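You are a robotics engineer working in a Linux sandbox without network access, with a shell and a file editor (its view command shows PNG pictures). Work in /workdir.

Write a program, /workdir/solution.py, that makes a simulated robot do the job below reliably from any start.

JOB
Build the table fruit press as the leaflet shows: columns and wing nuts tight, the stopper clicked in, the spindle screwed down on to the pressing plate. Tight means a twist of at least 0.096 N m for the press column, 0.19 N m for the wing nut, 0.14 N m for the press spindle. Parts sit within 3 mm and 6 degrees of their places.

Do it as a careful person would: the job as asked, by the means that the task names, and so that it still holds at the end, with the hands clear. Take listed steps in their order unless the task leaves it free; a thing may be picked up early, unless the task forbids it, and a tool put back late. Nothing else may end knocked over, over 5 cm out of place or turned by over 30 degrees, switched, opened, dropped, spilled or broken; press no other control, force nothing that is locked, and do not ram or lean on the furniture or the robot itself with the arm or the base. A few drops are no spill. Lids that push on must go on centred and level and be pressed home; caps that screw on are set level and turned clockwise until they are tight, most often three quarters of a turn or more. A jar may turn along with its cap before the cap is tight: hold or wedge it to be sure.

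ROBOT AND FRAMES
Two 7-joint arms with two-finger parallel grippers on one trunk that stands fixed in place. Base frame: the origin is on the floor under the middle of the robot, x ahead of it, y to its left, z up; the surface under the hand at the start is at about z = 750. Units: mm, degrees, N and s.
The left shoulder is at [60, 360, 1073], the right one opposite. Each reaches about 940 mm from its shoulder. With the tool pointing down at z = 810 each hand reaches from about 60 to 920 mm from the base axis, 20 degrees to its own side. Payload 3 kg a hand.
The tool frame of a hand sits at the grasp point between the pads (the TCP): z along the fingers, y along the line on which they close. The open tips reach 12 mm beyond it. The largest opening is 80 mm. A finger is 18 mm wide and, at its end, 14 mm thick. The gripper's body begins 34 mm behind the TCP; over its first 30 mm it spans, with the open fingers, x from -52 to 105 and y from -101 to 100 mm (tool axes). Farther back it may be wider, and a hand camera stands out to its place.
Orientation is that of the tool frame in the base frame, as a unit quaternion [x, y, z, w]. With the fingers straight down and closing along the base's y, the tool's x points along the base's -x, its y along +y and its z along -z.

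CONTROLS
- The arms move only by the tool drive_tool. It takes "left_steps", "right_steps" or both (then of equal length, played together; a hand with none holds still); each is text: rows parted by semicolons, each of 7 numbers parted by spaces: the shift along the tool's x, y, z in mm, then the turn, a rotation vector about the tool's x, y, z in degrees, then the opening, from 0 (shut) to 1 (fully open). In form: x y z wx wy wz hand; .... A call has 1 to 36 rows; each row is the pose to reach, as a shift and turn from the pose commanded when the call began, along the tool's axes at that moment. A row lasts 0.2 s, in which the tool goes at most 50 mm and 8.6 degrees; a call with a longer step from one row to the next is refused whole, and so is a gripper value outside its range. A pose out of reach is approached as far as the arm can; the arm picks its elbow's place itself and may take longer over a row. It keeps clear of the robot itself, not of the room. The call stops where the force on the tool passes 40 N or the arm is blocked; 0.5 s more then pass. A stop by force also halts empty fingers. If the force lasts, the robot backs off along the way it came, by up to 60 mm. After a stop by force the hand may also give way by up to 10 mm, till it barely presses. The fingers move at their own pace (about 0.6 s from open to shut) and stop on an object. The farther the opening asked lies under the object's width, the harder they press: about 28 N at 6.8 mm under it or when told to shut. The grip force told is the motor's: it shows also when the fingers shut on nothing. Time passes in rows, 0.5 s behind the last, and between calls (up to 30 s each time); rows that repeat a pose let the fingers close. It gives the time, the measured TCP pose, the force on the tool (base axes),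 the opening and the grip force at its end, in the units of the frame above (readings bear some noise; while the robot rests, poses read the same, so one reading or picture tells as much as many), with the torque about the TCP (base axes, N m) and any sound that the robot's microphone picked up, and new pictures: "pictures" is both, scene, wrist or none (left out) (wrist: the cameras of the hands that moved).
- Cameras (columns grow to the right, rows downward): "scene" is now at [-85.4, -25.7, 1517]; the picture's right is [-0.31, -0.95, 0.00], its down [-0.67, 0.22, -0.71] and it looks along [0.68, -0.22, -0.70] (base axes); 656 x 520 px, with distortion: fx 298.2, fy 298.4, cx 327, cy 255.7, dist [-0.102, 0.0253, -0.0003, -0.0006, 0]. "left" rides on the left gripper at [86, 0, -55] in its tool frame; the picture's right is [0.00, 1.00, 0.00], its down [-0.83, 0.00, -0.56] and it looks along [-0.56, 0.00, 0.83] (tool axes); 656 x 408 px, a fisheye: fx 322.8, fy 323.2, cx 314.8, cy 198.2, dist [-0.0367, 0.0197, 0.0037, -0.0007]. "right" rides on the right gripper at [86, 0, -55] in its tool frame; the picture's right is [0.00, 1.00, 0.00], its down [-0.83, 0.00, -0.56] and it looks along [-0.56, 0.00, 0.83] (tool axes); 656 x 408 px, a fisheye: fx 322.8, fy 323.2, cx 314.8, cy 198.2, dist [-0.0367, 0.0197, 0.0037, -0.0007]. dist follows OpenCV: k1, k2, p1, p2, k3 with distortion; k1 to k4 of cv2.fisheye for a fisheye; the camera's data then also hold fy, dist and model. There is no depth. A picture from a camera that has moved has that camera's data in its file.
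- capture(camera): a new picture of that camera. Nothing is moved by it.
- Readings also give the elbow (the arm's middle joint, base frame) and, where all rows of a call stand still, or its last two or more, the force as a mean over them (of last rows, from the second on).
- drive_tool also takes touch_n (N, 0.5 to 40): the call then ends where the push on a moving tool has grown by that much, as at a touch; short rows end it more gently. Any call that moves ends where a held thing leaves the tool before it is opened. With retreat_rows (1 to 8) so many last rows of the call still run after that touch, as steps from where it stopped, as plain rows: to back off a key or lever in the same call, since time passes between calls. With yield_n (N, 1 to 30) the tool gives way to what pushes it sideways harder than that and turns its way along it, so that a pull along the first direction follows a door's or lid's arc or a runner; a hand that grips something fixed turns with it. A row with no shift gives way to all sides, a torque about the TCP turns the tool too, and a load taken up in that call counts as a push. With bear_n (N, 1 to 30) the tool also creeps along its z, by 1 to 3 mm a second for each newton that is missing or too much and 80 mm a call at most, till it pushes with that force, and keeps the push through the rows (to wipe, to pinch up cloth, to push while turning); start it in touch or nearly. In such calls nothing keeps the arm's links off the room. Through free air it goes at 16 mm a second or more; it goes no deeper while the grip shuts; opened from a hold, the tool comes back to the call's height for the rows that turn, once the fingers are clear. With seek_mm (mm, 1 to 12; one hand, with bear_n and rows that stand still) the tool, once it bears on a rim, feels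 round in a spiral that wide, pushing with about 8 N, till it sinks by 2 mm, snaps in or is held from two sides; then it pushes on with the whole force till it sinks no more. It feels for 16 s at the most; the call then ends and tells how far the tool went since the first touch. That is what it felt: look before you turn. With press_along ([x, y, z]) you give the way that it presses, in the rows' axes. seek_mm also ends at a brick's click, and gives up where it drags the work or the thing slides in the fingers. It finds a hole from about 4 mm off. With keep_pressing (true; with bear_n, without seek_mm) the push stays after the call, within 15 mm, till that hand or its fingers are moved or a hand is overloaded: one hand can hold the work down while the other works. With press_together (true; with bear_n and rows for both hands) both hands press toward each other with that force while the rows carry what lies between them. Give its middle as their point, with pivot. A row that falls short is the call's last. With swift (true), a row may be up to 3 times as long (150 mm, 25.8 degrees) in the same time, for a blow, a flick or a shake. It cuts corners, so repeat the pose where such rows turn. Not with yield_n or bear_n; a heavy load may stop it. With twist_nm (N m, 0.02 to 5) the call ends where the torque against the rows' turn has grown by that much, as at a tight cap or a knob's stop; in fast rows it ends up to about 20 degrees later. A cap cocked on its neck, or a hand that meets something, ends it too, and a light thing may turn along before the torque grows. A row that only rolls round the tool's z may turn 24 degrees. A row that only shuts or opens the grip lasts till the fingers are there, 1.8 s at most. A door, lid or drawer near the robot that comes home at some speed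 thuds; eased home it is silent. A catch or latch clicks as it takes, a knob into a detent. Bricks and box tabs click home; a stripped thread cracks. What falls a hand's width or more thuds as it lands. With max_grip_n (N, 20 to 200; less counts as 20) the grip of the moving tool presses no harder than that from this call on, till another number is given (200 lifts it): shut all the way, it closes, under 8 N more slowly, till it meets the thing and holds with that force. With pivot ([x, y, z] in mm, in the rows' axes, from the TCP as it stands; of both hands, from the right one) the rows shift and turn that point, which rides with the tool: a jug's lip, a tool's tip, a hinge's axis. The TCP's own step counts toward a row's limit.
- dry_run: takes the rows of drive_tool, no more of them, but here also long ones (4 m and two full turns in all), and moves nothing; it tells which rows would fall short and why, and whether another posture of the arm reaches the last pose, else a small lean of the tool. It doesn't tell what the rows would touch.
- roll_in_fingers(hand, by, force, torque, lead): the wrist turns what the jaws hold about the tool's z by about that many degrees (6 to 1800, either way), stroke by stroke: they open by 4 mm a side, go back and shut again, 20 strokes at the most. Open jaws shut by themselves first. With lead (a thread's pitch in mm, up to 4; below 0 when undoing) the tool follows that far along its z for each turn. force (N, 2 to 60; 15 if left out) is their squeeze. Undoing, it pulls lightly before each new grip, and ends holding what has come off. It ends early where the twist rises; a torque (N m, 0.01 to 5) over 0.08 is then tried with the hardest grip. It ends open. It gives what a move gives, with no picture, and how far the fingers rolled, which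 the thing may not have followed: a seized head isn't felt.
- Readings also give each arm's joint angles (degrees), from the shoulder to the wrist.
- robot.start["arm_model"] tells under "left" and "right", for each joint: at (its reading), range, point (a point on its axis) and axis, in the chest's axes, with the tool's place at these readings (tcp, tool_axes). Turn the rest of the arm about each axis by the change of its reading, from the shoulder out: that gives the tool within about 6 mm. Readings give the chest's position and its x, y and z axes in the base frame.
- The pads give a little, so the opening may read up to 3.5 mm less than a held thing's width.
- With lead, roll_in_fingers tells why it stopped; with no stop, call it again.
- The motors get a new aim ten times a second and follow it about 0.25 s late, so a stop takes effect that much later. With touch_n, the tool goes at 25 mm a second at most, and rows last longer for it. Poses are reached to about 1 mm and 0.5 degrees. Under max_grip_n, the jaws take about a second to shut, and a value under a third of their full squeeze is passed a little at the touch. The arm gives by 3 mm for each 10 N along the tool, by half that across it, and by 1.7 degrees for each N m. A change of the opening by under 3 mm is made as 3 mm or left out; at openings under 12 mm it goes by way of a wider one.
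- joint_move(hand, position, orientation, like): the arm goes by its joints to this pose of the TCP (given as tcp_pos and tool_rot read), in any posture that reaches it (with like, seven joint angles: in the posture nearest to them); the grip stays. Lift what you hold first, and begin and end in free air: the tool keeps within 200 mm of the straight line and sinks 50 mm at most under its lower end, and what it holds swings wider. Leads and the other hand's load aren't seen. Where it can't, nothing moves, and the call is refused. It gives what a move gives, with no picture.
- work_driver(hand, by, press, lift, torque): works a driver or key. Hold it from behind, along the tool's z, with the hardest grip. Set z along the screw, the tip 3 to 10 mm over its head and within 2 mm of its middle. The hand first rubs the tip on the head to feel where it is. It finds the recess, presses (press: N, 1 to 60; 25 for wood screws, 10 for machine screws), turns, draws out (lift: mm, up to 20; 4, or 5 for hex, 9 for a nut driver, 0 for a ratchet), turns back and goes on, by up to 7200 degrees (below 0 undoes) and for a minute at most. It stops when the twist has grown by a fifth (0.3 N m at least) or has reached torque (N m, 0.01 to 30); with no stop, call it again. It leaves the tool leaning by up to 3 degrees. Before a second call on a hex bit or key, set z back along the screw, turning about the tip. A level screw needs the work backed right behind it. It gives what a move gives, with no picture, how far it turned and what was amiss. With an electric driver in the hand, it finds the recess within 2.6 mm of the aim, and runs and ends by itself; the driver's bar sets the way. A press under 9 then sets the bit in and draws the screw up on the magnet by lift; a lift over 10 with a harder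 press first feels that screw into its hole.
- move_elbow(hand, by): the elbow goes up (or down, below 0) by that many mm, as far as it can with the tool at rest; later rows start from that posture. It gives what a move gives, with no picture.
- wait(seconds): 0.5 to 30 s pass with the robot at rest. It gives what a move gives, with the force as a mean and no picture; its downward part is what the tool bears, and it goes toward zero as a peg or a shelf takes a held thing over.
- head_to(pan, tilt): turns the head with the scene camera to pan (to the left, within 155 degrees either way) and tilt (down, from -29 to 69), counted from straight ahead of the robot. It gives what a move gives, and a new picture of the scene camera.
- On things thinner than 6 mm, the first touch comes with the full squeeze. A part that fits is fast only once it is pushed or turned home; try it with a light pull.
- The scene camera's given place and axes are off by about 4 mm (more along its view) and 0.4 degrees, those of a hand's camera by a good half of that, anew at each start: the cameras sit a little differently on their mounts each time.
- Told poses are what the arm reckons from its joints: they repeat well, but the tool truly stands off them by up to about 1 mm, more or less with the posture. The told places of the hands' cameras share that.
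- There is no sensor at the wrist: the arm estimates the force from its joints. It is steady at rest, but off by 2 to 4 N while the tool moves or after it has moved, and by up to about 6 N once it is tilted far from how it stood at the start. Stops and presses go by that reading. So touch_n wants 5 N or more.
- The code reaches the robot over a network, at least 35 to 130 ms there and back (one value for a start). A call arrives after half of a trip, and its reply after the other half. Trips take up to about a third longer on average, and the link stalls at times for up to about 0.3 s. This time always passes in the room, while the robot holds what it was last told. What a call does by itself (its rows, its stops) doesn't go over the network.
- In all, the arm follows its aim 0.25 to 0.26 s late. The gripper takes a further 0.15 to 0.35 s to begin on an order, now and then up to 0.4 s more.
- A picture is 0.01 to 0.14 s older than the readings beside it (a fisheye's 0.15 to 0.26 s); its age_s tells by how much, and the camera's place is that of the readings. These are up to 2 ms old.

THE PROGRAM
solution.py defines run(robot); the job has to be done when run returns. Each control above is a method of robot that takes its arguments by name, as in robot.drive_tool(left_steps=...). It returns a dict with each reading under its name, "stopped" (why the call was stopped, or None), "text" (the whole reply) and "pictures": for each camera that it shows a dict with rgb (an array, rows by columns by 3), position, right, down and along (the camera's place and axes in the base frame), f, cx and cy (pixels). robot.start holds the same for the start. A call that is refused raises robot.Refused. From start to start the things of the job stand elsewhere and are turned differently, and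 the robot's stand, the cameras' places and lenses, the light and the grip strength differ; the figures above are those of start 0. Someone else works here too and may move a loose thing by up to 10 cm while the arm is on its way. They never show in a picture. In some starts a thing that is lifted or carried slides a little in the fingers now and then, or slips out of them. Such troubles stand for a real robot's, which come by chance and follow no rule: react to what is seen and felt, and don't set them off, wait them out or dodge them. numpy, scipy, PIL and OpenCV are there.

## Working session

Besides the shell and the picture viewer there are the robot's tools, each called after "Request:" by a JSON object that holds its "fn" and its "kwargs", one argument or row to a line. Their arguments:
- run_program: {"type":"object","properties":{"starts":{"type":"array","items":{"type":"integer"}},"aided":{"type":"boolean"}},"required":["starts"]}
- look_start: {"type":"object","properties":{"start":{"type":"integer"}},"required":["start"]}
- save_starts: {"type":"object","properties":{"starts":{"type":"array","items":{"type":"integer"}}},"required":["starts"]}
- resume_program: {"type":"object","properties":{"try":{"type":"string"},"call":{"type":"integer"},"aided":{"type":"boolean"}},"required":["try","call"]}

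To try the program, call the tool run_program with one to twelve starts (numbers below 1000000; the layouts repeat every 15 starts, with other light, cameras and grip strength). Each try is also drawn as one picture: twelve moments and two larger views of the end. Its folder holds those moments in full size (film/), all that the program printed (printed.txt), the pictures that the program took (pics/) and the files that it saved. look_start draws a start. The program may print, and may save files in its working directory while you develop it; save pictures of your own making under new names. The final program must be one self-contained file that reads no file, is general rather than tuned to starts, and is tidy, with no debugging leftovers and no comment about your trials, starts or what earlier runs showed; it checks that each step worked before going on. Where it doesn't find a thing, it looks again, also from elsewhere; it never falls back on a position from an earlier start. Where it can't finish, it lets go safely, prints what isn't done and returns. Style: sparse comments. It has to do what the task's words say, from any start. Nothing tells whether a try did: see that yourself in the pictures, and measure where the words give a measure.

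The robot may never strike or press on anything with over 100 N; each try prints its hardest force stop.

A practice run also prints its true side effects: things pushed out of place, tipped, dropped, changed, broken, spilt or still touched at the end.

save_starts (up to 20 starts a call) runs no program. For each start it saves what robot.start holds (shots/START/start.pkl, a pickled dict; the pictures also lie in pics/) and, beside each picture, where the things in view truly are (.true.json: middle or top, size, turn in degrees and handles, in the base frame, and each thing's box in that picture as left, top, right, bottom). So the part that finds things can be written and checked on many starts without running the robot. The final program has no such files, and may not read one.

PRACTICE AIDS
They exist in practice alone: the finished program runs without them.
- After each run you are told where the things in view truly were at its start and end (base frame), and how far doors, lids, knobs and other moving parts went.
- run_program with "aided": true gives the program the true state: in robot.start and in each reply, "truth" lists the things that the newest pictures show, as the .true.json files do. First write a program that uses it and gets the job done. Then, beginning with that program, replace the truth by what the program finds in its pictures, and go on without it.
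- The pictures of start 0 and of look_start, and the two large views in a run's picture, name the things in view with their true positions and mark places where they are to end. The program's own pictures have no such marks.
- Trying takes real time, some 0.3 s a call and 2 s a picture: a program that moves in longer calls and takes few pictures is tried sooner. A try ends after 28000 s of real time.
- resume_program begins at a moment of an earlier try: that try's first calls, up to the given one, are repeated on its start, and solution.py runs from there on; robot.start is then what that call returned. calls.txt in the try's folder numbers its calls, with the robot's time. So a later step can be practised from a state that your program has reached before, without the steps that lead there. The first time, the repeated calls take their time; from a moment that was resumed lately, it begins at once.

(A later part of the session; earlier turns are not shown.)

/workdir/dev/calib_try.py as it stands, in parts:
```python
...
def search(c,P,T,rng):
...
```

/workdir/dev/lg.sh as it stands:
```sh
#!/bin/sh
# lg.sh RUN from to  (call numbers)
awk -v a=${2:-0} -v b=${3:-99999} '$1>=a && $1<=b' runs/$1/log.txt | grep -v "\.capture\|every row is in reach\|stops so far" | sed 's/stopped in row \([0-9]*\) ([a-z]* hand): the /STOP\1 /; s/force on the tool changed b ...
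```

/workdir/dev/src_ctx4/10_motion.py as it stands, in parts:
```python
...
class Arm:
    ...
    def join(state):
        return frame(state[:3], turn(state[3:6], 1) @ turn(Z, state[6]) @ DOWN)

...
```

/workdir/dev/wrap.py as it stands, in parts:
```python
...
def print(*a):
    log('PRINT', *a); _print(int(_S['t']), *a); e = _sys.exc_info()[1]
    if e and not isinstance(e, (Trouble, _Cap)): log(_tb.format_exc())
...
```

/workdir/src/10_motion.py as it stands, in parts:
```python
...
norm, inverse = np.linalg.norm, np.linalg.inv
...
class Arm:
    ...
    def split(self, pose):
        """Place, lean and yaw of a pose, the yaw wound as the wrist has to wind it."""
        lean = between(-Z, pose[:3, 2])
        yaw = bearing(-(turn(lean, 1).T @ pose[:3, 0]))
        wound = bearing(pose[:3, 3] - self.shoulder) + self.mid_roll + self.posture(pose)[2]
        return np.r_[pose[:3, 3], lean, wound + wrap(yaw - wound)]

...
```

```bash
cd /workdir && cp runs/036_start604/solution.py solution.py; W=190 sh dev/lg.sh 039_start604 | grep -v PRINT | grep -v " EV" | head -120
```

```text
 0 0.0 > screw spindle
 1 1167.0 .r screw/stroke n4 [629.2 -212.1 971.5] L0 Y-30 g19.9 F [17 2 5] T-0.01 q [12, 13, 2, 116, 0, 50, 45] 
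 1 1167.0 TEXT hardest press of base, trunk or arm so far: 46 N
 3 1169.5 .r screw/fingers n2 [630.6 -212.3 971.1] L1 Y-30 g31.8 F [2 0 -1] T0.05 q [12, 13, 2, 115, 0, 51, 45] 
 3 1169.5 TEXT hardest press of base, trunk or arm so far: 46 N
 4 1172.5 .r screw/wind_back n12 [624.2 -210.6 969.8] L1 Y150 g31.8 F [1 0 1] T0.18 q [-2, 13, 18, 116, -6, 51, -130] 
 4 1172.5 TEXT hardest press of base, trunk or arm so far: 46 N
 6 1175.7 .r screw/stroke n11 [629.5 -215.2 969.4] L0 Y-30 g19.6 F [15 -7 1] T0.20 q [13, 13, 0, 116, 0, 50, 44] 
 6 1175.7 TEXT hardest press of base, trunk or arm so far: 46 N
 8 1177.4 .r screw/fingers n2 [629.5 -214.8 969.6] L1 Y-30 g31.5 F [2 0 -1] T0.04 q [13, 13, 0, 116, 0, 50, 44] 
 8 1177.4 TEXT hardest press of base, trunk or arm so far: 46 N
 9 1180.5 .r screw/wind_back n12 [624.1 -211 967.9] L1 Y150 g31.5 F [3 1 -0] T0.19 q [0, 13, 16, 117, -5, 50, -131] 
 9 1180.5 TEXT hardest press of base, trunk or arm so far: 46 N
 11 1183.7 .r screw/stroke n11 [629.5 -214.8 967.6] L0 Y-30 g19.6 F [15 -8 -1] T0.34 q [15, 13, -1, 116, 0, 49, 44] 
 11 1183.7 TEXT hardest press of base, trunk or arm so far: 46 N
 13 1185.7 .r screw/fingers n2 [628.3 -215.1 967.8] L0 Y-30 g31.5 F [2 2 -0] T0.13 q [15, 13, -1, 117, 0, 49, 44] 
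 13 1185.7 TEXT hardest press of base, trunk or arm so far: 46 N
 14 1188.6 .r screw/wind_back n12 [624 -210.6 966.9] L1 Y150 g31.5 F [1 1 0] T0.20 q [0, 13, 14, 117, -5, 50, -131] 
 14 1188.6 TEXT hardest press of base, trunk or arm so far: 46 N
 16 1192.1 .r screw/stroke n11 [628.9 -215.1 966.3] L0 Y-30 g19.6 F [15 -7 2] T0.08 q [17, 13, -2, 117, 0, 49, 44] 
 16 1192.1 TEXT hardest press of base, trunk or arm so far: 46 N
 18 1193.8 .r screw/fingers n2 [628.6 -215 966.2] L0 Y-30 g31.5 F [2 0 0] T0.19 q [17, 13, -2, 117, 0, 49, 44] 
 18 1193.8 TEXT hardest press of base, trunk or arm so far: 46 N
 19 1196.8 .r screw/wind_back n12 [624.3 -210.6 965.3] L1 Y150 g31.5 F [3 -1 1] T0.15 q [1, 14, 13, 116, -5, 50, -131] 
 19 1196.8 TEXT hardest press of base, trunk or arm so far: 46 N
 21 1200.0 .r screw/stroke n11 [629.2 -214.7 964.1] L0 Y-30 g19.6 F [15 -8 0] T0.17 q [17, 13, -3, 117, 1, 49, 43] 
 21 1200.0 TEXT hardest press of base, trunk or arm so far: 46 N
 23 1202.4 .r screw/fingers n2 [632.3 -215.3 963.4] L1 Y-30 g31.5 F [2 0 -1] T0.05 q [17, 14, -3, 116, 2, 50, 42] 
 23 1202.4 TEXT hardest press of base, trunk or arm so far: 46 N
 24 1205.3 .r screw/wind_back n12 [623.8 -210.9 964 ] L1 Y150 g31.5 F [1 -2 1] T0.17 q [2, 13, 13, 117, -4, 50, -131] 
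 24 1205.3 TEXT hardest press of base, trunk or arm so far: 46 N
 26 1208.7 .r screw/stroke n11 [629.6 -214.7 962.6] L0 Y-30 g19.2 F [16 -9 2] T0.13 q [18, 14, -4, 116, 1, 49, 43] 
 26 1208.7 TEXT hardest press of base, trunk or arm so far: 46 N
 28 1211.2 .r screw/fingers n2 [631.8 -215.1 961.9] L1 Y-30 g32.5 F [3 -3 -0] T0.10 q [18, 14, -4, 116, 2, 49, 43] 
 28 1211.2 TEXT hardest press of base, trunk or arm so far: 46 N
 29 1214.2 .r screw/wind_back n12 [623.3 -210.6 961.5] L1 Y150 g32.5 F [3 -1 0] T0.32 q [2, 14, 12, 117, -4, 49, -131] 
 29 1214.2 TEXT hardest press of base, trunk or arm so far: 46 N
 31 1218.2 .r screw/stroke n15 [628.7 -214.5 961.3] L1 Y-23 g19.2 F [15 -4 0] T0.26 q [18, 14, -4, 117, 2, 49, 36] 
 31 1218.2 TEXT hardest press of base, trunk or arm so far: 46 N
 32 1219.3 .r screw/stroke n3 [628.8 -215.1 961.1] L0 Y-30 g19.2 F [16 -8 -2] T0.08 q [19, 14, -5, 117, 2, 48, 43] 
 32 1219.3 TEXT hardest press of base, trunk or arm so far: 46 N
 34 1221.7 .r screw/fingers n2 [631.4 -215.3 960.1] L1 Y-31 g32.2 F [1 0 -0] T0.03 q [19, 14, -5, 116, 2, 49, 43] 
 34 1221.7 TEXT hardest press of base, trunk or arm so far: 46 N
 35 1224.7 .r screw/wind_back n12 [624 -210.4 960.1] L1 Y150 g32.2 F [2 0 1] T0.13 q [3, 14, 12, 117, -4, 50, -131] 
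 35 1224.7 TEXT hardest press of base, trunk or arm so far: 46 N
 37 1229.1 .r screw/stroke n15 [628.7 -214.2 959.6] L0 Y-23 g19.2 F [15 -4 2] T0.26 q [19, 14, -5, 117, 2, 48, 36] 
 37 1229.1 TEXT hardest press of base, trunk or arm so far: 46 N
 38 1230.3 .r screw/stroke n3 [628.6 -214.7 959.4] L0 Y-30 g19.2 F [14 -5 1] T0.23 q [19, 14, -5, 117, 2, 48, 43] 
 38 1230.3 TEXT hardest press of base, trunk or arm so far: 46 N
 40 1232.2 .r screw/fingers n2 [628.2 -214.2 959.5] L0 Y-30 g32.2 F [2 -1 2] T0.12 q [19, 14, -5, 117, 2, 48, 43] 
 40 1232.2 TEXT hardest press of base, trunk or arm so far: 46 N
 41 1235.2 .r screw/wind_back n12 [624 -210.4 958.2] L1 Y150 g32.2 F [1 0 0] T0.19 q [3, 14, 11, 117, -4, 49, -132] 
 41 1235.2 TEXT hardest press of base, trunk or arm so far: 46 N
 43 1239.0 .r screw/stroke n15 [628.5 -212.8 957.8] L1 Y39 g19.6 F [6 0 -0] T0.25 q [13, 14, 0, 117, -1, 48, -24] STOP13 twist
 44 1240.2 .r screw/stroke n3 [628.6 -212.6 957.8] L1 Y33 g19.6 F [5 2 -1] T0.70 q [14, 14, 0, 117, 0, 48, -18] 
 44 1240.2 TEXT hardest press of base, trunk or arm so far: 46 N
 46 1242.0 .r screw/fingers n2 [628.7 -212.6 957.8] L1 Y33 g32.5 F [1 2 -1] T0.20 q [14, 14, 0, 117, 0, 48, -18] 
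 46 1242.0 TEXT hardest press of base, trunk or arm so far: 46 N
 47 1243.3 .r screw/back_off n4 [627.4 -211.6 993.5] L1 Y33 g32.5 F [0 0 -3] T0.06 q [14, 11, 0, 115, 0, 53, -17] 
 47 1243.3 TEXT hardest press of base, trunk or arm so far: 46 N
 48 1243.3 > review
 50 1245.5 .r travel/go n7 [520.5 -210.2 1101.8] L0 Y0 g79.8 F [2 0 -0] T0.06 q [15, -12, 2, 127, 0, 64, 17] 
 50 1245.5 TEXT hardest press of base, trunk or arm so far: 46 N
 53 1248.5 .r travel/go n11 [734.2 -238.6 1102.4] L0 Y165 g79.8 F [3 0 -1] T0.11 q [6, 24, 4, 80, -2, 75, -153] 
 53 1248.5 TEXT hardest press of base, trunk or arm so far: 46 N
 56 1251.1 .r travel/go n9 [629.3 -254.1 1006.9] L0 Y90 g79.8 F [4 0 1] T0.08 q [11, 9, 0, 116, 0, 54, -79] 
 56 1251.1 TEXT hardest press of base, trunk or arm so far: 46 N
 59 1254.0 .r travel/go n11 [618.7 -168.9 1006.2] L0 Y-75 g79.8 F [1 0 1] T0.09 q [26, 11, -8, 114, 1, 55, 92] 
 59 1254.0 TEXT hardest press of base, trunk or arm so far: 46 N
 63 1262.1 .r park/go n12 [379.7 -539.2 1100 ] L0 Y0 g79.8 F [3 0 -0] T0.11 q [16, -44, -38, 145, -27, 73, -5] 
 63 1262.1 TEXT hardest press of base, trunk or arm so far: 46 N
 65 1266.2 .l travel/go n17 [529.3 -211.6 896.4] L53 Y-180 g25.5 F [0 -4 -0] T0.17 q [25, 47, 40, 95, -100, 61, -61] 
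 65 1266.2 TEXT hardest press of base, trunk or arm so far: 46 N
 66 1266.9 .l centre_hoop/lower_round n1 [537.1 -211.5 890.6] L53 Y-180 g25.5 F [-2 -3 3] T0.18 q [25, 48, 39, 94, -100, 61, -61] 
 66 1266.9 TEXT hardest press of base, trunk or arm so far: 46 N
 67 1268.7 .l lower_round/feel n6 [556.9 -211.2 874.9] L53 Y-180 g25.5 F [-1 -3 0] T0.25 q [26, 51, 37, 90, -101, 59, -62] 
 67 1268.7 TEXT hardest press of base, trunk or arm so far: 46 N
 68 1269.9 .l centre_hoop/fingers n2 [556.8 -210.3 874.9] L53 Y-180 g13.6 F [-1 -3 0] T0.19 q [26, 51, 37, 91, -102, 59, -62] 
 68 1269.9 TEXT hardest press of base, trunk or arm so far: 46 N
 69 1271.8 .l script/centre_hoop n7 [560.9 -211.6 874.9] L53 Y-179 g13.6 F [-2 -3 2] T0.24 q [26, 51, 37, 90, -102, 59, -62] 
 69 1271.8 TEXT hardest press of base, trunk or arm so far: 46 N
 70 1273.0 .l centre_hoop/fingers n2 [561 -211.4 874.6] L53 Y-179 g25.5 F [-1 -3 0] T0.24 q [26, 51, 37, 90, -102, 59, -62] 
 70 1273.0 TEXT hardest press of base, trunk or arm so far: 46 N
 71 1274.3 .l centre_hoop/back_off n4 [533.3 -211.6 895.6] L53 Y-179 g25.5 F [-2 -2 1] T0.03 q [26, 47, 39, 94, -99, 61, -61] 
 71 1274.3 TEXT hardest press of base, trunk or arm so far: 46 N
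 72 1274.3 > review
 74 1278.3 .l travel/go n16 [525.3 -182.7 1101.5] L0 Y-15 g80.1 F [0 -2 3] T0.09 q [19, 39, 46, 68, -27, 83, 47] 
 74 1278.3 TEXT hardest press of base, trunk or arm so far: 46 N
 77 1281.8 .l park/go n13 [380.4 541.5 1099.7] L0 Y0 g80.1 F [1 -2 3] T0.09 q [-32, -33, 2, 146, 1, 66, -30] 
 77 1281.8 TEXT hardest press of base, trunk or arm so far: 46 N
 79 1284.9 .r travel/go n12 [737.6 -212.6 1101.7] L0 Y180 g79.8 F [2 0 1] T0.16 q [45, 33, -47, 77, 24, 79, -180] 
 79 1284.9 TEXT hardest press of base, trunk or arm so far: 46 N
 82 1287.7 .r travel/go n10 [629.4 -257 1006.9] L0 Y90 g79.8 F [1 0 0] T0.22 q [74, 23, -69, 116, 25, 58, -97] 
 82 1287.7 TEXT hardest press of base, trunk or arm so far: 46 N
 85 1290.7 .r travel/go n11 [617.7 -169.8 1006.9] L0 Y-75 g79.8 F [2 0 1] T0.24 q [89, 53, -87, 110, 55, 76, 59] 
 85 1290.7 TEXT hardest press of base, trunk or arm so far: 46 N
 88 1293.8 .r go/unwind n2 [617.9 -170.2 1080.9] L0 Y-75 g79.8 F [1 0 0] T-0.03 q [90, 50, -94, 104, 50, 83, 61] 
 88 1293.8 TEXT hardest press of base, trunk or arm so far: 46 N
 89 1297.7 .r go/unwind n1 [723 -359.8 1081.2] L0 Y0 g79.8 F [3 2 -0] T0.10 q [0, 20, 0, 90, 0, 69, 0] 
 89 1297.7 TEXT hardest press of base, trunk or arm so far: 46 N
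 91 1300.4 .r park/go n10 [380.1 -540.4 1099.9] L0 Y0 g79.8 F [1 1 1] T0.11 q [-13, -34, -13, 146, -8, 67, -22] 
 91 1300.4 TEXT hardest press of base, trunk or arm so far: 46 N
 93 1304.5 .l travel/go n17 [535 -211.2 898.4] L52 Y-179 g25.9 F [-1 -3 1] T0.31 q [23, 48, 42, 94, -100, 62, -62] 
 93 1304.5 TEXT hardest press of base, trunk or arm so far: 46 N
 94 1305.4 .l centre_hoop/lower_round n1 [542.9 -212 892.1] L52 Y-180 g25.9 F [-2 -4 -0] T0.24 q [23, 49, 41, 93, -101, 61, -63] 
 94 1305.4 TEXT hardest press of base, trunk or arm so far: 46 N
 95 1307.2 .l lower_round/feel n6 [561.4 -211.3 876.1] L52 Y-180 g25.9 F [-1 -2 0] T0.03 q [24, 52, 40, 90, -102, 59, -63] 
 95 1307.2 TEXT hardest press of base, trunk or arm so far: 46 N
 96 1308.5 .l centre_hoop/fingers n2 [561.2 -211.2 876 ] L52 Y-180 g13.6 F [-2 -2 0] T0.05 q [24, 52, 40, 90, -102, 59, -63] 
 96 1308.5 TEXT hardest press of base, trunk or arm so far: 46 N
 97 1310.5 .l attempt/centre_hoop n7 [556.7 -210.8 876 ] L52 Y-180 g13.6 F [-1 -2 1] T0.05 q [24, 51, 40, 91, -102, 60, -63] 
 97 1310.5 TEXT hardest press of base, trunk or arm so far: 46 N
 98 1311.8 .l centre_hoop/fingers n2 [556.8 -210.8 876 ] L52 Y-180 g25.5 F [-1 -2 1] T0.05 q [24, 51, 40, 91, -102, 60, -63] 
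 98 1311.8 TEXT hardest press of base, trunk or arm so far: 46 N
 99 1313.2 .l centre_hoop/back_off n4 [529.4 -210.3 896.9] L52 Y-180 g25.5 F [-1 -4 -0] T0.20 q [23, 47, 41, 95, -100, 61, -62] 
 99 1313.2 TEXT hardest press of base, trunk or arm so far: 46 N
 101 1317.1 .l travel/go n16 [524.7 -182.9 1101.9] L0 Y-15 g79.4 F [1 -3 3] T0.02 q [18, 39, 48, 68, -29, 83, 48] 
 101 1317.1 TEXT hardest press of base, trunk or arm so far: 46 N
 104 1320.7 .l travel/go n14 [631.5 -210.4 1013.3] L17 Y-180 g79.4 F [0 -2 2] T0.04 q [20, 59, 54, 56, -61, 75, -113] 
 104 1320.7 TEXT hardest press of base, trunk or arm so far: 46 N
```

```bash
cd /workdir && python3 - <<'E'
import re,glob,numpy as np
np.set_printoptions(precision=1,suppress=True,linewidth=200)
for f in sorted(glob.glob('runs/03[35]*/log.txt')):
    cur=None; out=[]
    for l in open(f):
        m=re.search(r'> screw (\w+)',l)
        if m: cur=dict(k=m.group(1),wb=[],F=[],p=[]); out.append(cur)
        m=re.search(r'\.[rl] screw/(wind_back|stroke) n\d+ \[(.*?)\].*F \[(.*?)\]',l)
        if m and cur:
            p=np.array(m.group(2).split(),float); F=np.array(m.group(3).split(),float)
            (cur['wb'] if m.group(1)=='wind_back' else cur['p']).append(p[:2])
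            if m.group(1)=='stroke': cur['F'].append(np.hypot(*F[:2]))
    print(f[5:17],' '.join('%s d%.1f F%.0f/%.0f'%(c['k'][:3],np.linalg.norm(np.mean(c['wb'],0)-np.mean(c['p'],0)),np.mean(c['F']),max(c['F'])) for c in out if c['wb']))
E
```

```text
033_start403 col d1.4 F4/9 col d0.7 F2/3 nut d0.6 F3/5 nut d1.3 F2/5 spi d0.5 F1/4
033_start405 col d0.7 F2/4 col d0.4 F3/6 nut d0.5 F3/4 nut d0.9 F2/5
033_start408 col d0.5 F1/4 col d0.6 F2/4 nut d0.5 F2/4 nut d0.7 F2/4 spi d1.8 F5/9
033_start500 col d1.8 F4/9 col d0.8 F3/5 nut d0.3 F3/4 nut d1.1 F3/5 spi d1.8 F4/6
033_start501 col d1.7 F3/9 col d1.0 F2/4 nut d1.8 F5/8 nut d0.9 F3/5 spi d2.1 F4/7
033_start502 col d1.7 F3/10 col d1.1 F3/9 nut d0.6 F2/4 nut d1.3 F5/7 spi d1.2 F3/4
033_start504 col d0.4 F2/4 col d0.4 F1/5 nut d1.5 F5/8 nut d1.2 F3/5 spi d1.7 F6/8
033_start506 col d0.7 F3/6 col d1.0 F2/5 nut d0.9 F4/6 nut d0.5 F3/4 spi d1.1 F4/6
033_start507 col d0.4 F2/4 col d0.4 F3/4 col d0.3 F1/2 nut d0.7 F2/4 nut d0.4 F2/5 spi d2.1 F4/7
033_start509 col d0.5 F2/5 col d0.7 F2/4 nut d1.1 F3/6 nut d0.5 F3/5 spi d1.9 F3/6
033_start511 col d0.2 F2/3 col d0.6 F2/4 nut d0.3 F1/3 nut d1.3 F3/4 spi d1.3 F5/7
033_start512 col d0.3 F2/3 col d0.1 F3/6 nut d0.8 F4/6 nut d0.3 F3/5 spi d2.1 F8/11
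035_start510 col d1.2 F3/5 col d1.2 F2/4 nut d1.0 F2/4 nut d0.4 F3/6 spi d1.8 F4/7
035_start513 col d0.4 F1/4 col d0.4 F2/6 nut d0.8 F3/6 nut d1.3 F4/8 spi d0.7 F4/6
035_start514 col d1.2 F3/7 col d0.7 F3/4 nut d0.4 F2/4 nut d0.7 F3/6 spi d0.8 F2/4
035_start515 col d0.8 F4/8 col d0.6 F5/8 nut d1.8 F7/10 nut d1.8 F9/13 spi d0.8 F5/9
035_start517 col d0.6 F2/6 col d0.7 F3/5 nut d1.3 F5/9 nut d2.1 F5/9 spi d3.4 F7/10
035_start518 col d0.9 F4/6 col d0.2 F3/6 nut d1.8 F5/7 nut d0.9 F3/5 spi d1.5 F5/8
035_start520 col d1.7 F4/8 col d0.7 F3/4 nut d0.8 F3/6 nut d0.3 F2/4 spi d0.6 F3/6
035_start521 col d0.9 F2/6 col d0.1 F2/5 nut d0.9 F3/4 nut d0.5 F1/2 spi d1.0 F3/4
035_start522 col d1.6 F4/7 col d1.1 F3/5 nut d0.9 F4/7 nut d2.1 F6/10 spi d1.0 F3/4
035_start523 col d0.2 F3/6 col d0.9 F3/5 nut d0.7 F3/5 nut d1.4 F6/8 spi d1.8 F4/6
035_start525 col d0.5 F2/4 col d0.1 F1/2 nut d0.7 F3/4 nut d0.3 F2/5 spi d2.8 F5/8
035_start530 col d0.6 F1/4 col d0.6 F3/5 nut d1.2 F4/7 nut d0.5 F2/3 spi d1.4 F6/9
```

```bash
cd /workdir && W=230 sh dev/lg.sh 035_start513 108 122; grep -h "click_in/bear\|click_in/shift\|click_in/feel" runs/03[35]*/log.txt | cut -c1-250 | sed 's/q \[[^]]*\]//; s/stopped in row/STOP/; s/the force on the tool changed by as much.*/touch/' | head -70
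```

```text
 108 147.3 .r let_go/fingers n2 [565.1 -159.9 815 ] L53 Y-3 g29.4 F [3 1 -3] T-0.40 q [21, 52, -7, 79, 19, 100, 10] 
 109 148.7 .r let_go/back_off n4 [592.3 -161.2 836.2] L53 Y-3 g29.4 F [3 0 -4] T-0.37 q [20, 55, -7, 70, 19, 106, 11] 
 109 148.7 > confirm stopper
 110 148.7 EV19 inspect STOPPER 0.32 [559.2 -160.6 785.3] t0.2 y-75 d[0 0 5.2] r[0.1 -0.2 0 ] 
 110 148.7 < confirm True 
 110 148.7 > click_in stopper
 112 151.5 .r travel/go n9 [559 -160.3 852.1] L0 Y15 g0.0 F [0 -1 -1] T-0.21 q [33, 19, -10, 129, 6, 31, 2] 
 113 153.6 .r click_in/feel n7 [559.4 -160.5 831.5] L0 Y15 g0.0 F [0 0 -1] T-0.08 q [32, 22, -10, 129, 7, 29, 1] STOP7 touch
 114 154.9 .r click_in/bear n4 [559.9 -160.4 831.2] L0 Y15 g0.0 F [-3 -1 14] T-0.15 q [32, 22, -9, 129, 7, 28, 1] 
 115 156.3 .r click_in/bear n4 [560.4 -160 831.1] L0 Y15 g0.0 F [-4 -2 22] T-0.14 q [32, 22, -9, 129, 7, 28, 1] 
 116 157.2 .r click_in/bear n4 [560.8 -160.6 830.4] L0 Y15 g9.9 F [0 0 -0] T-0.24 q [32, 22, -9, 129, 7, 28, 1] STOP2 force on the tool passed its limit at 40 N (the readings are from after the snap 
 117 158.6 .r click_in/back_off n4 [560.5 -160.3 865.2] L0 Y15 g0.0 F [-1 0 -2] T-0.31 q [32, 17, -10, 129, 5, 33, 2] 
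 118 160.4 .r click_in/fingers n2 [560.5 -160.3 865.1] L0 Y15 g60.3 F [-1 0 -2] T-0.31 q [32, 17, -10, 129, 5, 33, 2] 
 118 160.4 > confirm stopper
 119 160.4 EV20 inspect STOPPER 0.39 [559.3 -160.5 786.6] t9.5 y-75 d[0 0.1 1.3] r[2.7 -8.9 0.1] 
 121 163.4 .r travel/go n10 [572.9 -184.8 918.1] L0 Y120 g80.0 F [0 0 -1] T-0.12 q [19, 11, 0, 128, 0, 40, -101] 
  99  124.1   .l click_in/feel n7 [609.1 -10.4 831.1] L0 Y-30 g0.0 F [-0. -2.  0.] T-0.02  STOP 7 (left hand): touch
 100  125.5   .l click_in/bear n4 [609.7 -11.2 831.1] L0 Y-30 g0.0 F [-4.  0. 14.] T-0.04    
 101  126.9   .l click_in/bear n4 [610.4 -11.4 830.7] L0 Y-30 g0.0 F [-4.  0. 21.] T-0.05    
 102  128.3   .l click_in/bear n4 [610.5 -11.3 829.8] L0 Y-30 g0.0 F [-9.  4. 30.] T-0.09   snap 
 118  161.9   .r click_in/feel n7 [ 559.6 -109.1  831.4] L0 Y75 g0.0 F [-0.  1.  2.] T-0.35  STOP 7 (right hand): touch
 119  163.4   .r click_in/bear n4 [ 559.8 -109.1  831.2] L0 Y75 g0.0 F [-2.  1. 14.] T-0.30    
 120  164.8   .r click_in/bear n4 [ 560.4 -108.8  831.1] L0 Y75 g0.0 F [-4.  0. 21.] T-0.24    
 121  166.3   .r click_in/bear n4 [ 559.9 -109.3  830.3] L0 Y75 g0.0 F [-8. -3. 28.] T-0.27   snap 
 176  266.9   .r click_in/feel n7 [560.  -58.4 831.5] L0 Y45 g0.0 F [-0. -0.  1.] T0.34  STOP 7 (right hand): touch
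 177  268.3   .r click_in/bear n4 [560.4 -57.9 831.4] L0 Y45 g0.0 F [-3. -3. 14.] T0.32    
 178  269.7   .r click_in/bear n4 [561.1 -57.7 831.2] L0 Y45 g0.0 F [-4. -3. 22.] T0.29    
 179  271.1   .r click_in/bear n4 [560.  -58.4 830.2] L0 Y45 g0.0 F [-8. -6. 29.] T0.34   snap 
 262  364.5   .r click_in/feel n7 [ 609.3 -160.2  831.9] L0 Y75 g0.0 F [-0.  1.  1.] T0.02  STOP 7 (right hand): touch
 263  365.9   .r click_in/bear n4 [ 609.5 -160.3  831.7] L0 Y75 g0.0 F [-2.  1. 13.] T0.01    
 264  367.2   .r click_in/bear n4 [ 609.8 -160.   831.6] L0 Y75 g0.0 F [-4. -0. 21.] T0.00    
 265  368.6   .r click_in/bear n4 [ 609.5 -159.9  830.5] L0 Y75 g0.0 F [-9. -3. 30.] T0.02   snap 
  93  118.8   .r click_in/feel n7 [ 559.7 -110.2  831.6] L0 Y45 g0.0 F [ 1. -0. -1.] T-0.08  STOP 7 (right hand): touch
  94  120.2   .r click_in/bear n4 [ 559.9 -110.2  831.4] L0 Y45 g0.0 F [-1. -1. 14.] T-0.05    
  95  121.5   .r click_in/bear n4 [ 559.5 -110.1  830.4] L0 Y45 g0.0 F [-6. -2. 22.] T-0.06   snap 
 113  153.6   .r click_in/feel n7 [ 559.4 -160.5  831.5] L0 Y15 g0.0 F [ 0. -0. -1.] T-0.08  STOP 7 (right hand): touch
 114  154.9   .r click_in/bear n4 [ 559.9 -160.4  831.2] L0 Y15 g0.0 F [-3. -1. 14.] T-0.15    
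 115  156.3   .r click_in/bear n4 [ 560.4 -160.   831.1] L0 Y15 g0.0 F [-4. -2. 22.] T-0.14    
 116  157.2   .r click_in/bear n4 [ 560.8 -160.6  830.4] L0 Y15 g9.9 F [ 0.  0. -0.] T-0.24  STOP 2 (right hand): the force on the tool passed its limit at 40 N (the readings are from after the snap 
 119  205.6   .l click_in/feel n7 [ 560.2 -209.3  831.4] L0 Y-120 g0.0 F [-0.  0.  2.] T0.04  STOP 7 (left hand): touch
 120  207.0   .l click_in/bear n4 [ 560.6 -209.8  831.2] L0 Y-120 g0.0 F [-3.  3. 14.] T0.02    
 121  208.3   .l click_in/bear n4 [ 561.  -210.1  831.1] L0 Y-120 g0.0 F [-3.  4. 21.] T0.00    
 122  209.7   .l click_in/bear n4 [ 560.4 -209.4  830.2] L0 Y-120 g0.0 F [-7. 10. 30.] T0.01   snap 
 153  250.2   .r click_in/feel n7 [ 660.8 -160.6  831.6] L0 Y75 g0.0 F [-2.  1.  0.] T0.12  STOP 7 (right hand): touch
 154  251.6   .r click_in/bear n4 [ 661.3 -160.2  831.4] L0 Y75 g0.0 F [-5.  0. 14.] T0.09    
 155  253.1   .r click_in/bear n4 [ 662.9 -160.1  831. ] L0 Y75 g0.0 F [-8. -2. 23.] T0.07    
 156  254.5   .r click_in/bear n4 [ 661.7 -160.3  830.3] L0 Y75 g0.0 F [-11.  -2.  30.] T-0.04   snap 
 108  155.0   .r click_in/feel n7 [ 557.8 -109.7  831.3] L0 Y15 g0.0 F [-0.  0.  2.] T0.16  STOP 7 (right hand): touch
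 109  156.4   .r click_in/bear n4 [ 559.1 -109.   831.1] L0 Y15 g0.0 F [-4. -2. 14.] T0.11    
 110  157.7   .r click_in/bear n4 [ 559.5 -108.8  831. ] L0 Y15 g0.0 F [-5. -2. 22.] T0.11    
 111  159.1   .r click_in/bear n4 [ 558.4 -109.3  829.9] L0 Y15 g0.0 F [-10.  -6.  31.] T0.14   snap 
 116  159.0   .l click_in/feel n7 [558.3 -60.2 832. ] L0 Y-75 g0.0 F [-1.  0.  0.] T-0.03  STOP 7 (left hand): touch
 117  160.5   .l click_in/bear n4 [558.6 -60.2 831.7] L0 Y-75 g0.0 F [-3.  1. 13.] T0.09    
 118  161.9   .l click_in/bear n4 [558.3 -60.6 830.8] L0 Y-75 g0.0 F [-7.  4. 22.] T0.07   snap 
 129  195.6   .r click_in/feel n7 [ 559.7 -110.   832.1] L0 Y15 g0.0 F [-0.  0.  3.] T-0.02  STOP 7 (right hand): touch
 130  197.0   .r click_in/bear n4 [ 559.8 -109.6  831.9] L0 Y15 g0.0 F [-2. -2. 16.] T0.04    
 131  198.4   .r click_in/bear n4 [ 560.2 -109.7  831.8] L0 Y15 g0.0 F [-3. -2. 22.] T0.05    
 132  199.9   .r click_in/bear n4 [ 559.7 -110.2  830.8] L0 Y15 g0.0 F [-7. -5. 30.] T0.07   snap 
  83  110.9   .l click_in/feel n7 [611.1 -10.4 831.3] L0 Y-120 g0.0 F [ 1. -1.  0.] T0.06  STOP 7 (left hand): touch
  84  112.3   .l click_in/bear n4 [611.5 -11.1 831. ] L0 Y-120 g0.0 F [-2.  1. 15.] T0.05    
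  85  113.7   .l click_in/bear n4 [611.1 -10.8 829.9] L0 Y-120 g0.0 F [-5.  4. 21.] T-0.02   snap 
```

```bash
cd /workdir && ls && ls src && wc -l src/*.py solution.py && diff <(cat solution.py) dev/sol.py | head -300
```

```text
build.sh
dev
m_left.png
m_right.png
m_scene.png
mk.sh
pics
runs
shots
solution.py
src
src_ctx6
src_ctx7a
src_ctx8a
src_ctx9a
src_run015
src_run016
src_run018
src_run019
src_run026
src_run030
src_run033
src_run035
src_run036
start0
v.png
v2.png
v3.png
10_motion.py
20_shapes.py
30_vision.py
35_world.py
40_plan.py
50_job.py
   308 src/10_motion.py
   144 src/20_shapes.py
   346 src/30_vision.py
   291 src/35_world.py
   327 src/40_plan.py
   749 src/50_job.py
  2123 solution.py
  4288 total
109a110
> GIVE = 0.3  # Millimetres for each newton along the tool; half that across it.
112c113
< def links(tool, wrist, forearm, left):
---
> def links(tool, wrist, forearm, bulge):
115,116c116,117
<     return np.stack([at - 130 * z + 60 * y, at - 130 * z - 60 * y, at - 207 * z, wrist, wrist + 82 * left,
<                      *[wrist - back * forearm + aside * left for back, aside in ((85, 80), (155, 80), (215, 0), (300, 0))]], -2)
---
>     return np.stack([at - 130 * z + 60 * y, at - 130 * z - 60 * y, at - 207 * z, wrist, wrist + 82 * bulge,
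>                      *[wrist - back * forearm + out * bulge for back, out in ((85, 80), (155, 80), (215, 0), (300, 0))]], -2)
176c177
<             yield joints, links(tool, points[4], self.mirror * axes[4], axes[5])
---
>             yield joints, links(tool, points[4], *self.mirror * axes[4:6])
195c196
<         return far, bend, roll, links(poses, wrist, sloping(slope - np.radians(12)), left)
---
>         return far, bend, roll, links(poses, wrist, sloping(slope - np.radians(12)), self.mirror * left)
289c290,291
<         self.aim = self.pose if self.stopped else at_height(self.aim, self.pose[2, 3] - 0.3 * newtons)
---
>         give = np.r_[self.force[:2] / 2, newtons] * GIVE
>         self.aim = self.pose if self.stopped else frame(self.pose[:3, 3] - give, self.aim[:3, :3])
1564a1567,1572
>     @staticmethod
>     def refit(host, views, others):
>         """Measures anew where the base or the board is, near where it was first."""
>         spread = (1.5, 1.5, 0.01, 0.01, 0.01, 0.7)
>         host.pose = fit(host.shape, host.first_pose, views, others, spread, host.pose, (6, 4, 3, 2), most=600)
> 
1719,1720c1727
<             host.pose = fit(host.shape, host.first_pose, [view], self.things(host) + [Thing(shape, pose)],
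<                             (1.5, 1.5, 0.01, 0.01, 0.01, 0.7), host.pose, (6, 4, 3, 2), most=600)
---
>             self.refit(host, [view], self.things(host) + [Thing(shape, pose)])
1736a1744,1745
>         if not arm.stopped:
>             arm.shift((arm.pose - arm.aim)[:3, 3] * [1, 1, 0], step=1)
1754c1763,1765
<                 self.seek(arm)
---
>                 # A part that only brushed the rim goes in now; feeling round with it inside would rock the press.
>                 if arm.feel(-(rim + 6) * Z, 9) and self.left_to_go(arm, goal) > sill:
>                     self.seek(arm)
2099a2111,2134
>     def hoop_offset(self, hoop, views):
>         """How far the hoop is off the middle of the base, as the slats can lean in their pockets."""
>         self.refit(self.base, views, self.things(self.base))
>         seat, others = self.base.pose @ hoop.seat.local, self.things(hoop)
>         for view in views:
>             view.explain(others)
>         pose = slide(HOOP, [frame(seat[:3, 3], hoop.pose[:3, :3])], grid(*[np.arange(-7, 7.1, 0.5)] * 2), views, 0.8)
>         hoop.pose = fit(HOOP, pose, views, others, (3, 3, 0.5, 1, 1, 3), None, (4, 3, 2, 2))
>         return norm((hoop.pose - seat)[:2, 3])
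> 
>     def centre_hoop(self, hoop):
>         """Takes the hoop by a handle and draws the basket upright."""
>         relief = Relief(self.things(hoop))
>         leg = legs(self.arms, hoop.kind, [hoop.pose], [hoop.seat], relief, relief)[0]
>         if not leg:
>             raise Trouble('no hand gets at it')
>         arm, grasp, tool = leg.arm, leg.grasp, hoop.pose @ leg.grasp.pose
>         self.travel(arm, tool @ BACK, grasp.opening, [tool])
>         self.lower_round(arm, tool, grasp)
>         arm.fingers(0)
>         arm.shift((self.base.pose @ hoop.seat.local - hoop.pose)[:3, 3], step=1, rest=2)
>         arm.fingers(grasp.opening)
>         self.back_off(arm)
> 
2102c2137,2143
<         views = self.look(carry(self.base.pose, 110 * Z), 4, 230)
---
>         hoop = self.of_kind('hoop')[0]
>         for tries_left in (3, 2, 1, 0):
>             views = self.look(carry(self.base.pose, 110 * Z), 4, 230)
>             offset = self.hoop_offset(hoop, views)
>             if offset < 2.2 or not tries_left:
>                 break
>             self.attempt(self.centre_hoop, hoop)
2105a2147
>         hoop.done &= offset < 3
```

```bash
cd /workdir && cat src/10_motion.py
```

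```text
"""Builds the table fruit press in the order of its leaflet."""
import collections
import functools
import itertools

import cv2
import numpy as np
from scipy.ndimage import gaussian_filter1d
from scipy.spatial.transform import Rotation

X, Y, Z = np.eye(3)
DOWN = np.diag([-1.0, 1.0, -1.0])
norm, inverse = np.linalg.norm, np.linalg.inv


class Trouble(Exception):
    """A step went wrong and may be tried again after a new look."""


class Dropped(Trouble):
    """The part left the fingers."""


# ---------------------------------------------------------------- geometry

def turn(axis, degrees):
    return Rotation.from_rotvec(np.multiply(axis, degrees), degrees=True).as_matrix()


def rotvec(matrix):
    return Rotation.from_matrix(matrix).as_rotvec(degrees=True)


def dot(a, b):
    return (a * b).sum(-1)


def unit(vectors):
    return vectors / np.maximum(norm(vectors, axis=-1, keepdims=True), 1e-9)


def best_of(scored):
    return max(scored, key=lambda one: one[0])


def frame(at=(0, 0, 0), rot=np.eye(3)):
    pose = np.eye(4)
    pose[:3, :3], pose[:3, 3] = rot, at
    return pose


def carry(pose, points):
    """Points given in a pose's frame, or in that of each of many poses."""
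    if pose.ndim > 2:
        return points @ pose[:, :3, :3].transpose(0, 2, 1) + pose[:, None, :3, 3]
    return np.asarray(points, float) @ pose[:3, :3].T + pose[:3, 3]


def nudge(change):
    return frame(change[:3], turn(change[3:], 1))


def spun(pose, axis, degrees, about=(0, 0, 0)):
    """A pose turned about a line that is given in its own frame."""
    return pose @ frame(about, turn(axis, degrees)) @ frame(np.negative(about))


def moved(pose, shift):
    return frame(pose[:3, 3] + shift, pose[:3, :3])


def at_height(pose, z):
    return moved(pose, (z - pose[2, 3]) * Z)


def heading(degrees):
    return turn(Z, degrees)[:, 0]


def bearing(vector):
    return np.degrees(np.arctan2(vector[1], vector[0]))


def wrap(degrees, period=360):
    return (degrees + period / 2) % period - period / 2


def between(a, b):
    """The shortest rotation from direction a to direction b, as a rotation vector."""
    axis = np.cross(a, b)
    return axis * np.degrees(np.arctan2(norm(axis), np.dot(a, b))) / max(norm(axis), 1e-12)


def tilt(pose):
    return norm(between(pose[:3, 2], Z))


def downward(pose):
    return -pose[2, :3]


def upright(at, yaw):
    return frame(at, turn(Z, yaw) @ DOWN)


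# ---------------------------------------------------------------- arms

READY = np.array([0.0, 20, 0, 90, 0, 70, 0])
GIRTH = np.array([30, 30, 46, 52, 57, 36, 36, 57, 57])
GIVE = 0.3  # Millimetres for each newton along the tool; half that across it.


def links(tool, wrist, forearm, bulge):
    """The middles of balls, with the radii GIRTH, that stand for the arm from the flange to the forearm."""
    y, z, at = np.moveaxis(tool[..., :3, 1:], -1, 0)
    return np.stack([at - 130 * z + 60 * y, at - 130 * z - 60 * y, at - 207 * z, wrist, wrist + 82 * bulge,
                     *[wrist - back * forearm + out * bulge for back, out in ((85, 80), (155, 80), (215, 0), (300, 0))]], -2)


class Arm:
    """One arm. Rows count from the commanded pose, so that pose is tracked as `aim`.

    `load` is the part in the fingers and `hold` its pose in the tool's frame. `lens` is the camera's mounting error,
    and `warp` makes this arm's readings agree with the other's. `shunned` are tool poses that went wrong, each with
    what it costs to go near it again.
    """

    def __init__(self, robot, side):
        self.robot, self.side = robot, side
        self.model = {key: np.array(value) for key, value in robot.start['arm_model'][side].items()}
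        self.chest = frame(robot.start['chest position'], np.transpose(robot.start['chest axes']))
        self.shoulder, self.mirror = carry(self.chest, self.model['point'][0]), np.sign(self.model['axis'][0, 2])
        self.mid_roll = -self.mirror * self.model['range'][6].mean()
        self.home = upright((380, np.copysign(540, self.shoulder[1]), 1100), 0)
        self.load = self.hold = self.first_hold = self.grasp = None
        self.lens, self.warp, self.clicked, self.shunned = np.eye(4), np.eye(4), False, []
        self.read(robot.start)
        self.aim, self.opening = self.pose, self.gap

    def read(self, reply):
        side = self.side
        self.pose = self.warp @ frame(reply[side + '_tcp_pos'], Rotation.from_quat(reply[side + '_tool_rot']).as_matrix())
        self.gap, self.time = reply[side + '_finger_gap'], reply['time']
        self.joints, self.twist = np.array(reply[side + '_joint angles']), reply[side + '_ft_torque'][2]
        self.force, self.stopped = np.array(reply[side + '_ft_force']), reply['stopped'] or ''
        self.clicked |= any(sound in str(reply.get('heard')) for sound in ('snap', 'click'))

    def shun(self, pose, price=4):
        again = sum(norm((pose - old)[:3, 3]) < 45 for old, _ in self.shunned)
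        self.shunned.append((pose, price + 2 * again))

    def view(self):
        return View(self.robot.capture(camera=self.side)['pictures'][self.side], self.lens, self.gap).warped(self.warp)

    def calibrate(self, views, warp=np.eye(4)):
        self.lens, self.warp = inverse(views[0].told) @ views[0].pose, warp
        self.pose, self.aim = warp @ self.pose, warp @ self.aim
        return [view.warped(warp) for view in views]

    def chain(self, joints):
        """The tool's pose at these joint angles, and for each joint a point on its axis and that axis."""
        pose, points, axes = self.chest, [], []
        for change, point, axis in zip(joints - self.model['at'], self.model['point'], self.model['axis']):
            points.append(carry(pose, point))
            axes.append(pose[:3, :3] @ axis)
            pose = spun(pose, axis, change, point)
        return pose @ frame(self.model['tcp'], self.model['tool_axes'].T), np.array(points), np.array(axes)

    def follow(self, joints, poses):
        """How the arm takes a way, with the least motion of its joints: their angles and the links at each pose."""
        tool, points, axes = self.chain(joints)
        for pose in poses:
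            slopes = np.c_[np.radians(np.cross(axes, tool[:3, 3] - points)), axes]
            lack = np.r_[(pose - tool)[:3, 3], rotvec(pose[:3, :3] @ tool[:3, :3].T)]
            joints = joints + slopes @ np.linalg.solve(slopes.T @ slopes + 0.005 * np.eye(6), lack)
            tool, points, axes = self.chain(joints)
            yield joints, links(tool, points[4], *self.mirror * axes[4:6])

    def posture(self, poses):
        """With the elbow up: the wrist's distance, its outward bend, its roll from the middle, and the links."""
        x, y, z, at = np.moveaxis(poses[..., :3, :], -1, 0)
        hub = at - 207 * z - self.shoulder
        wrist = hub - 88 * unit(hub - dot(hub, z)[..., None] * z)
        far, out = norm(wrist, axis=-1), unit(wrist * [1, 1, 0])

        def sloping(angle):
            return out * np.cos(angle)[..., None] + Z * np.sin(angle)[..., None]

        slope = np.arctan2(wrist[..., 2], dot(wrist, out))
        slope -= np.arccos(np.clip((far ** 2 + 393 ** 2 - 327 ** 2) / (786 * far), -1, 1))
        bend = np.degrees(np.arcsin(np.clip(dot(z, sloping(slope + np.radians(78))), -1, 1)))
        forearm = sloping(np.maximum(slope - np.radians(12), np.arctan2(z[..., 2], dot(z, out)) + np.radians(15)))
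        roll = wrap(np.degrees(np.arctan2(-dot(forearm, y), -dot(forearm, x))) - self.mid_roll)
        left = unit(np.cross(forearm, z))
        wrist = self.shoulder + hub - 88 * np.cross(z, left)
        return far, bend, roll, links(poses, wrist, sloping(slope - np.radians(12)), self.mirror * left)

    def in_reach(self, pose):
        return moved(pose, 1.1 * max(0, self.posture(pose)[0] - 713) * unit((self.shoulder - pose[:3, 3]) * [1, 1, 0]))

    def split(self, pose):
        """Place, lean and yaw of a pose, the yaw wound as the wrist has to wind it."""
        lean = between(-Z, pose[:3, 2])
        yaw = bearing(-(turn(lean, 1).T @ pose[:3, 0]))
        wound = bearing(pose[:3, 3] - self.shoulder) + self.mid_roll + self.posture(pose)[2]
        return np.r_[pose[:3, 3], lean, wound + wrap(yaw - wound)]

    def steps(self, start, goals, step, degrees):
        poses, old = [], self.split(start)
        for goal in goals:
            new = self.split(goal)
            change = new - old
            count = max(1, int(np.ceil(max(norm(change[:3]) / step, norm(change[3:]) / degrees) - 1e-6)))
            states = [old + change * k / count for k in range(1, count + 1)]
            poses += [frame(state[:3], turn(state[3:6], 1) @ turn(Z, state[6]) @ DOWN) for state in states]
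            old = new
        return poses

    def rows(self, poses, openings):
        lines, spin = [], np.zeros(3)
        for pose, opening in zip(poses, openings):
            step = inverse(self.aim) @ pose
            short = rotvec(step[:3, :3])
            spin = min(short, short * (1 - 360 / max(norm(short), 1e-9)), key=lambda v: norm(v - spin))
            lines.append(' '.join('%.3f' % v for v in (*step[:3, 3], *spin, np.clip(opening / 80, 0, 1))))
        return {self.side + '_steps': ';'.join(lines)}

    def can_pass(self, goals):
        poses = self.steps(self.aim, goals, 150, 25)
        poses = poses if len(poses) <= 36 else self.steps(self.aim, goals, 300, 50)
        try:
            return 'fall short' not in self.robot.dry_run(**self.rows(poses, [self.opening] * len(poses)))['text']
        except self.robot.Refused:
            return True

    def check_load(self):
        if self.load and self.opening == 0 and ('left the tool' in self.stopped or self.gap < 0.4 * self.grasp.width):
            raise Dropped('it left the fingers')

    def drive(self, poses, openings, slack=4, **options):
        """Plays rows; tells whether the last one was reached."""
        if len(poses) > 36:
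            return all(self.drive(poses[rows], openings[rows], slack, **options) for rows in (np.s_[:30], np.s_[30:]))
        self.read(self.robot.drive_tool(**self.rows(poses, openings), **options))
        self.opening = openings[-1]
        miss = inverse(poses[-1]) @ self.pose
        reached = not self.stopped and max(norm(miss[:3, 3]), norm(rotvec(miss[:3, :3]))) < slack
        held_back = not self.stopped and dot(self.force, unit((self.pose - poses[-1])[:3, 3])) > 5
        if 'on the row' in self.stopped and 'touch_n' in options:
            start, way = self.aim[:3, 3], unit(poses[-1][:3, 3] - self.aim[:3, 3])
            self.aim = moved(self.aim, way * dot(self.pose[:3, 3] - start, way))
        else:
            self.aim = poses[-1] if reached or held_back else self.pose
        self.check_load()
        return reached

    def move(self, goal, step=20, rest=0, **options):
        poses = self.steps(self.aim, [goal], step, 7) + [goal] * rest
        return self.drive(poses, [self.opening] * len(poses), **options)

    def shift(self, by, **options):
        return self.move(moved(self.aim, by), **options)

    def feel(self, by, newtons=6, step=4.5):
        """A guarded straight move; tells whether it touched."""
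        return not self.shift(by, step=step, touch_n=newtons)

    def align(self, goal, point=(0, 0, 0)):
        """Goes to a pose, and on by what a point that rides with the tool then lacks."""
        self.move(goal, step=15)
        miss = carry(goal, point) - carry(self.pose, point)
        if norm(miss[:2]) > 0.8:
            self.shift(miss * [1, 1, 0])

    def fingers(self, opening):
        self.drive([self.aim] * 2, [opening] * 2, np.inf)

    def shut(self, gently_to):
        """Shuts the fingers; down to an opening in short steps, so that a light part is not flicked round."""
        openings = [*np.arange(self.opening - 3.2, max(gently_to, 12), -3.2).repeat(3), 0, 0]
        self.drive([self.aim] * len(openings), openings, np.inf)

    def bear(self, newtons, stroke=None, **options):
        """Presses down, standing still or along a level stroke."""
        along, poses = [float(v) for v in self.aim[:3, :3].T @ -Z], [self.aim] * 4
        if stroke is not None:
            poses += self.steps(self.aim, [moved(self.aim, stroke)], 5, 7)
        rows = self.rows(poses, [self.opening] * len(poses))
        self.read(self.robot.drive_tool(**rows, bear_n=newtons, press_along=along, **options))
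        give = np.r_[self.force[:2] / 2, newtons] * GIVE
        self.aim = self.pose if self.stopped else frame(self.pose[:3, 3] - give, self.aim[:3, :3])
        self.check_load()

    def rolled(self, start, degrees, sink, rate):
        """Rows that turn about the tool's own axis, clockwise from above when it points down."""
        count = int(np.ceil(abs(degrees) / rate))
        return [start @ frame(Z * sink * k / count, turn(Z, degrees * k / count)) for k in range(1, count + 1)]

    def elbow_is_up(self):
        return abs(self.chain(self.joints)[2][3, 2]) < 0.5 + norm(self.pose[:2, 2])

    def unwind(self):
        """Goes by the joints into a plain posture high over the table: the way out of a wound-up arm."""
        self.move(self.in_reach(at_height(self.aim, max(self.aim[2, 3], 1080))), step=40)
        self.read(self.robot.joint_move(hand=self.side, position=self.chain(READY)[0][:3, 3].tolist(),
                                        orientation=[0, 1, 0, 0], like=READY.tolist()))
        self.aim = self.pose
        self.check_load()
```

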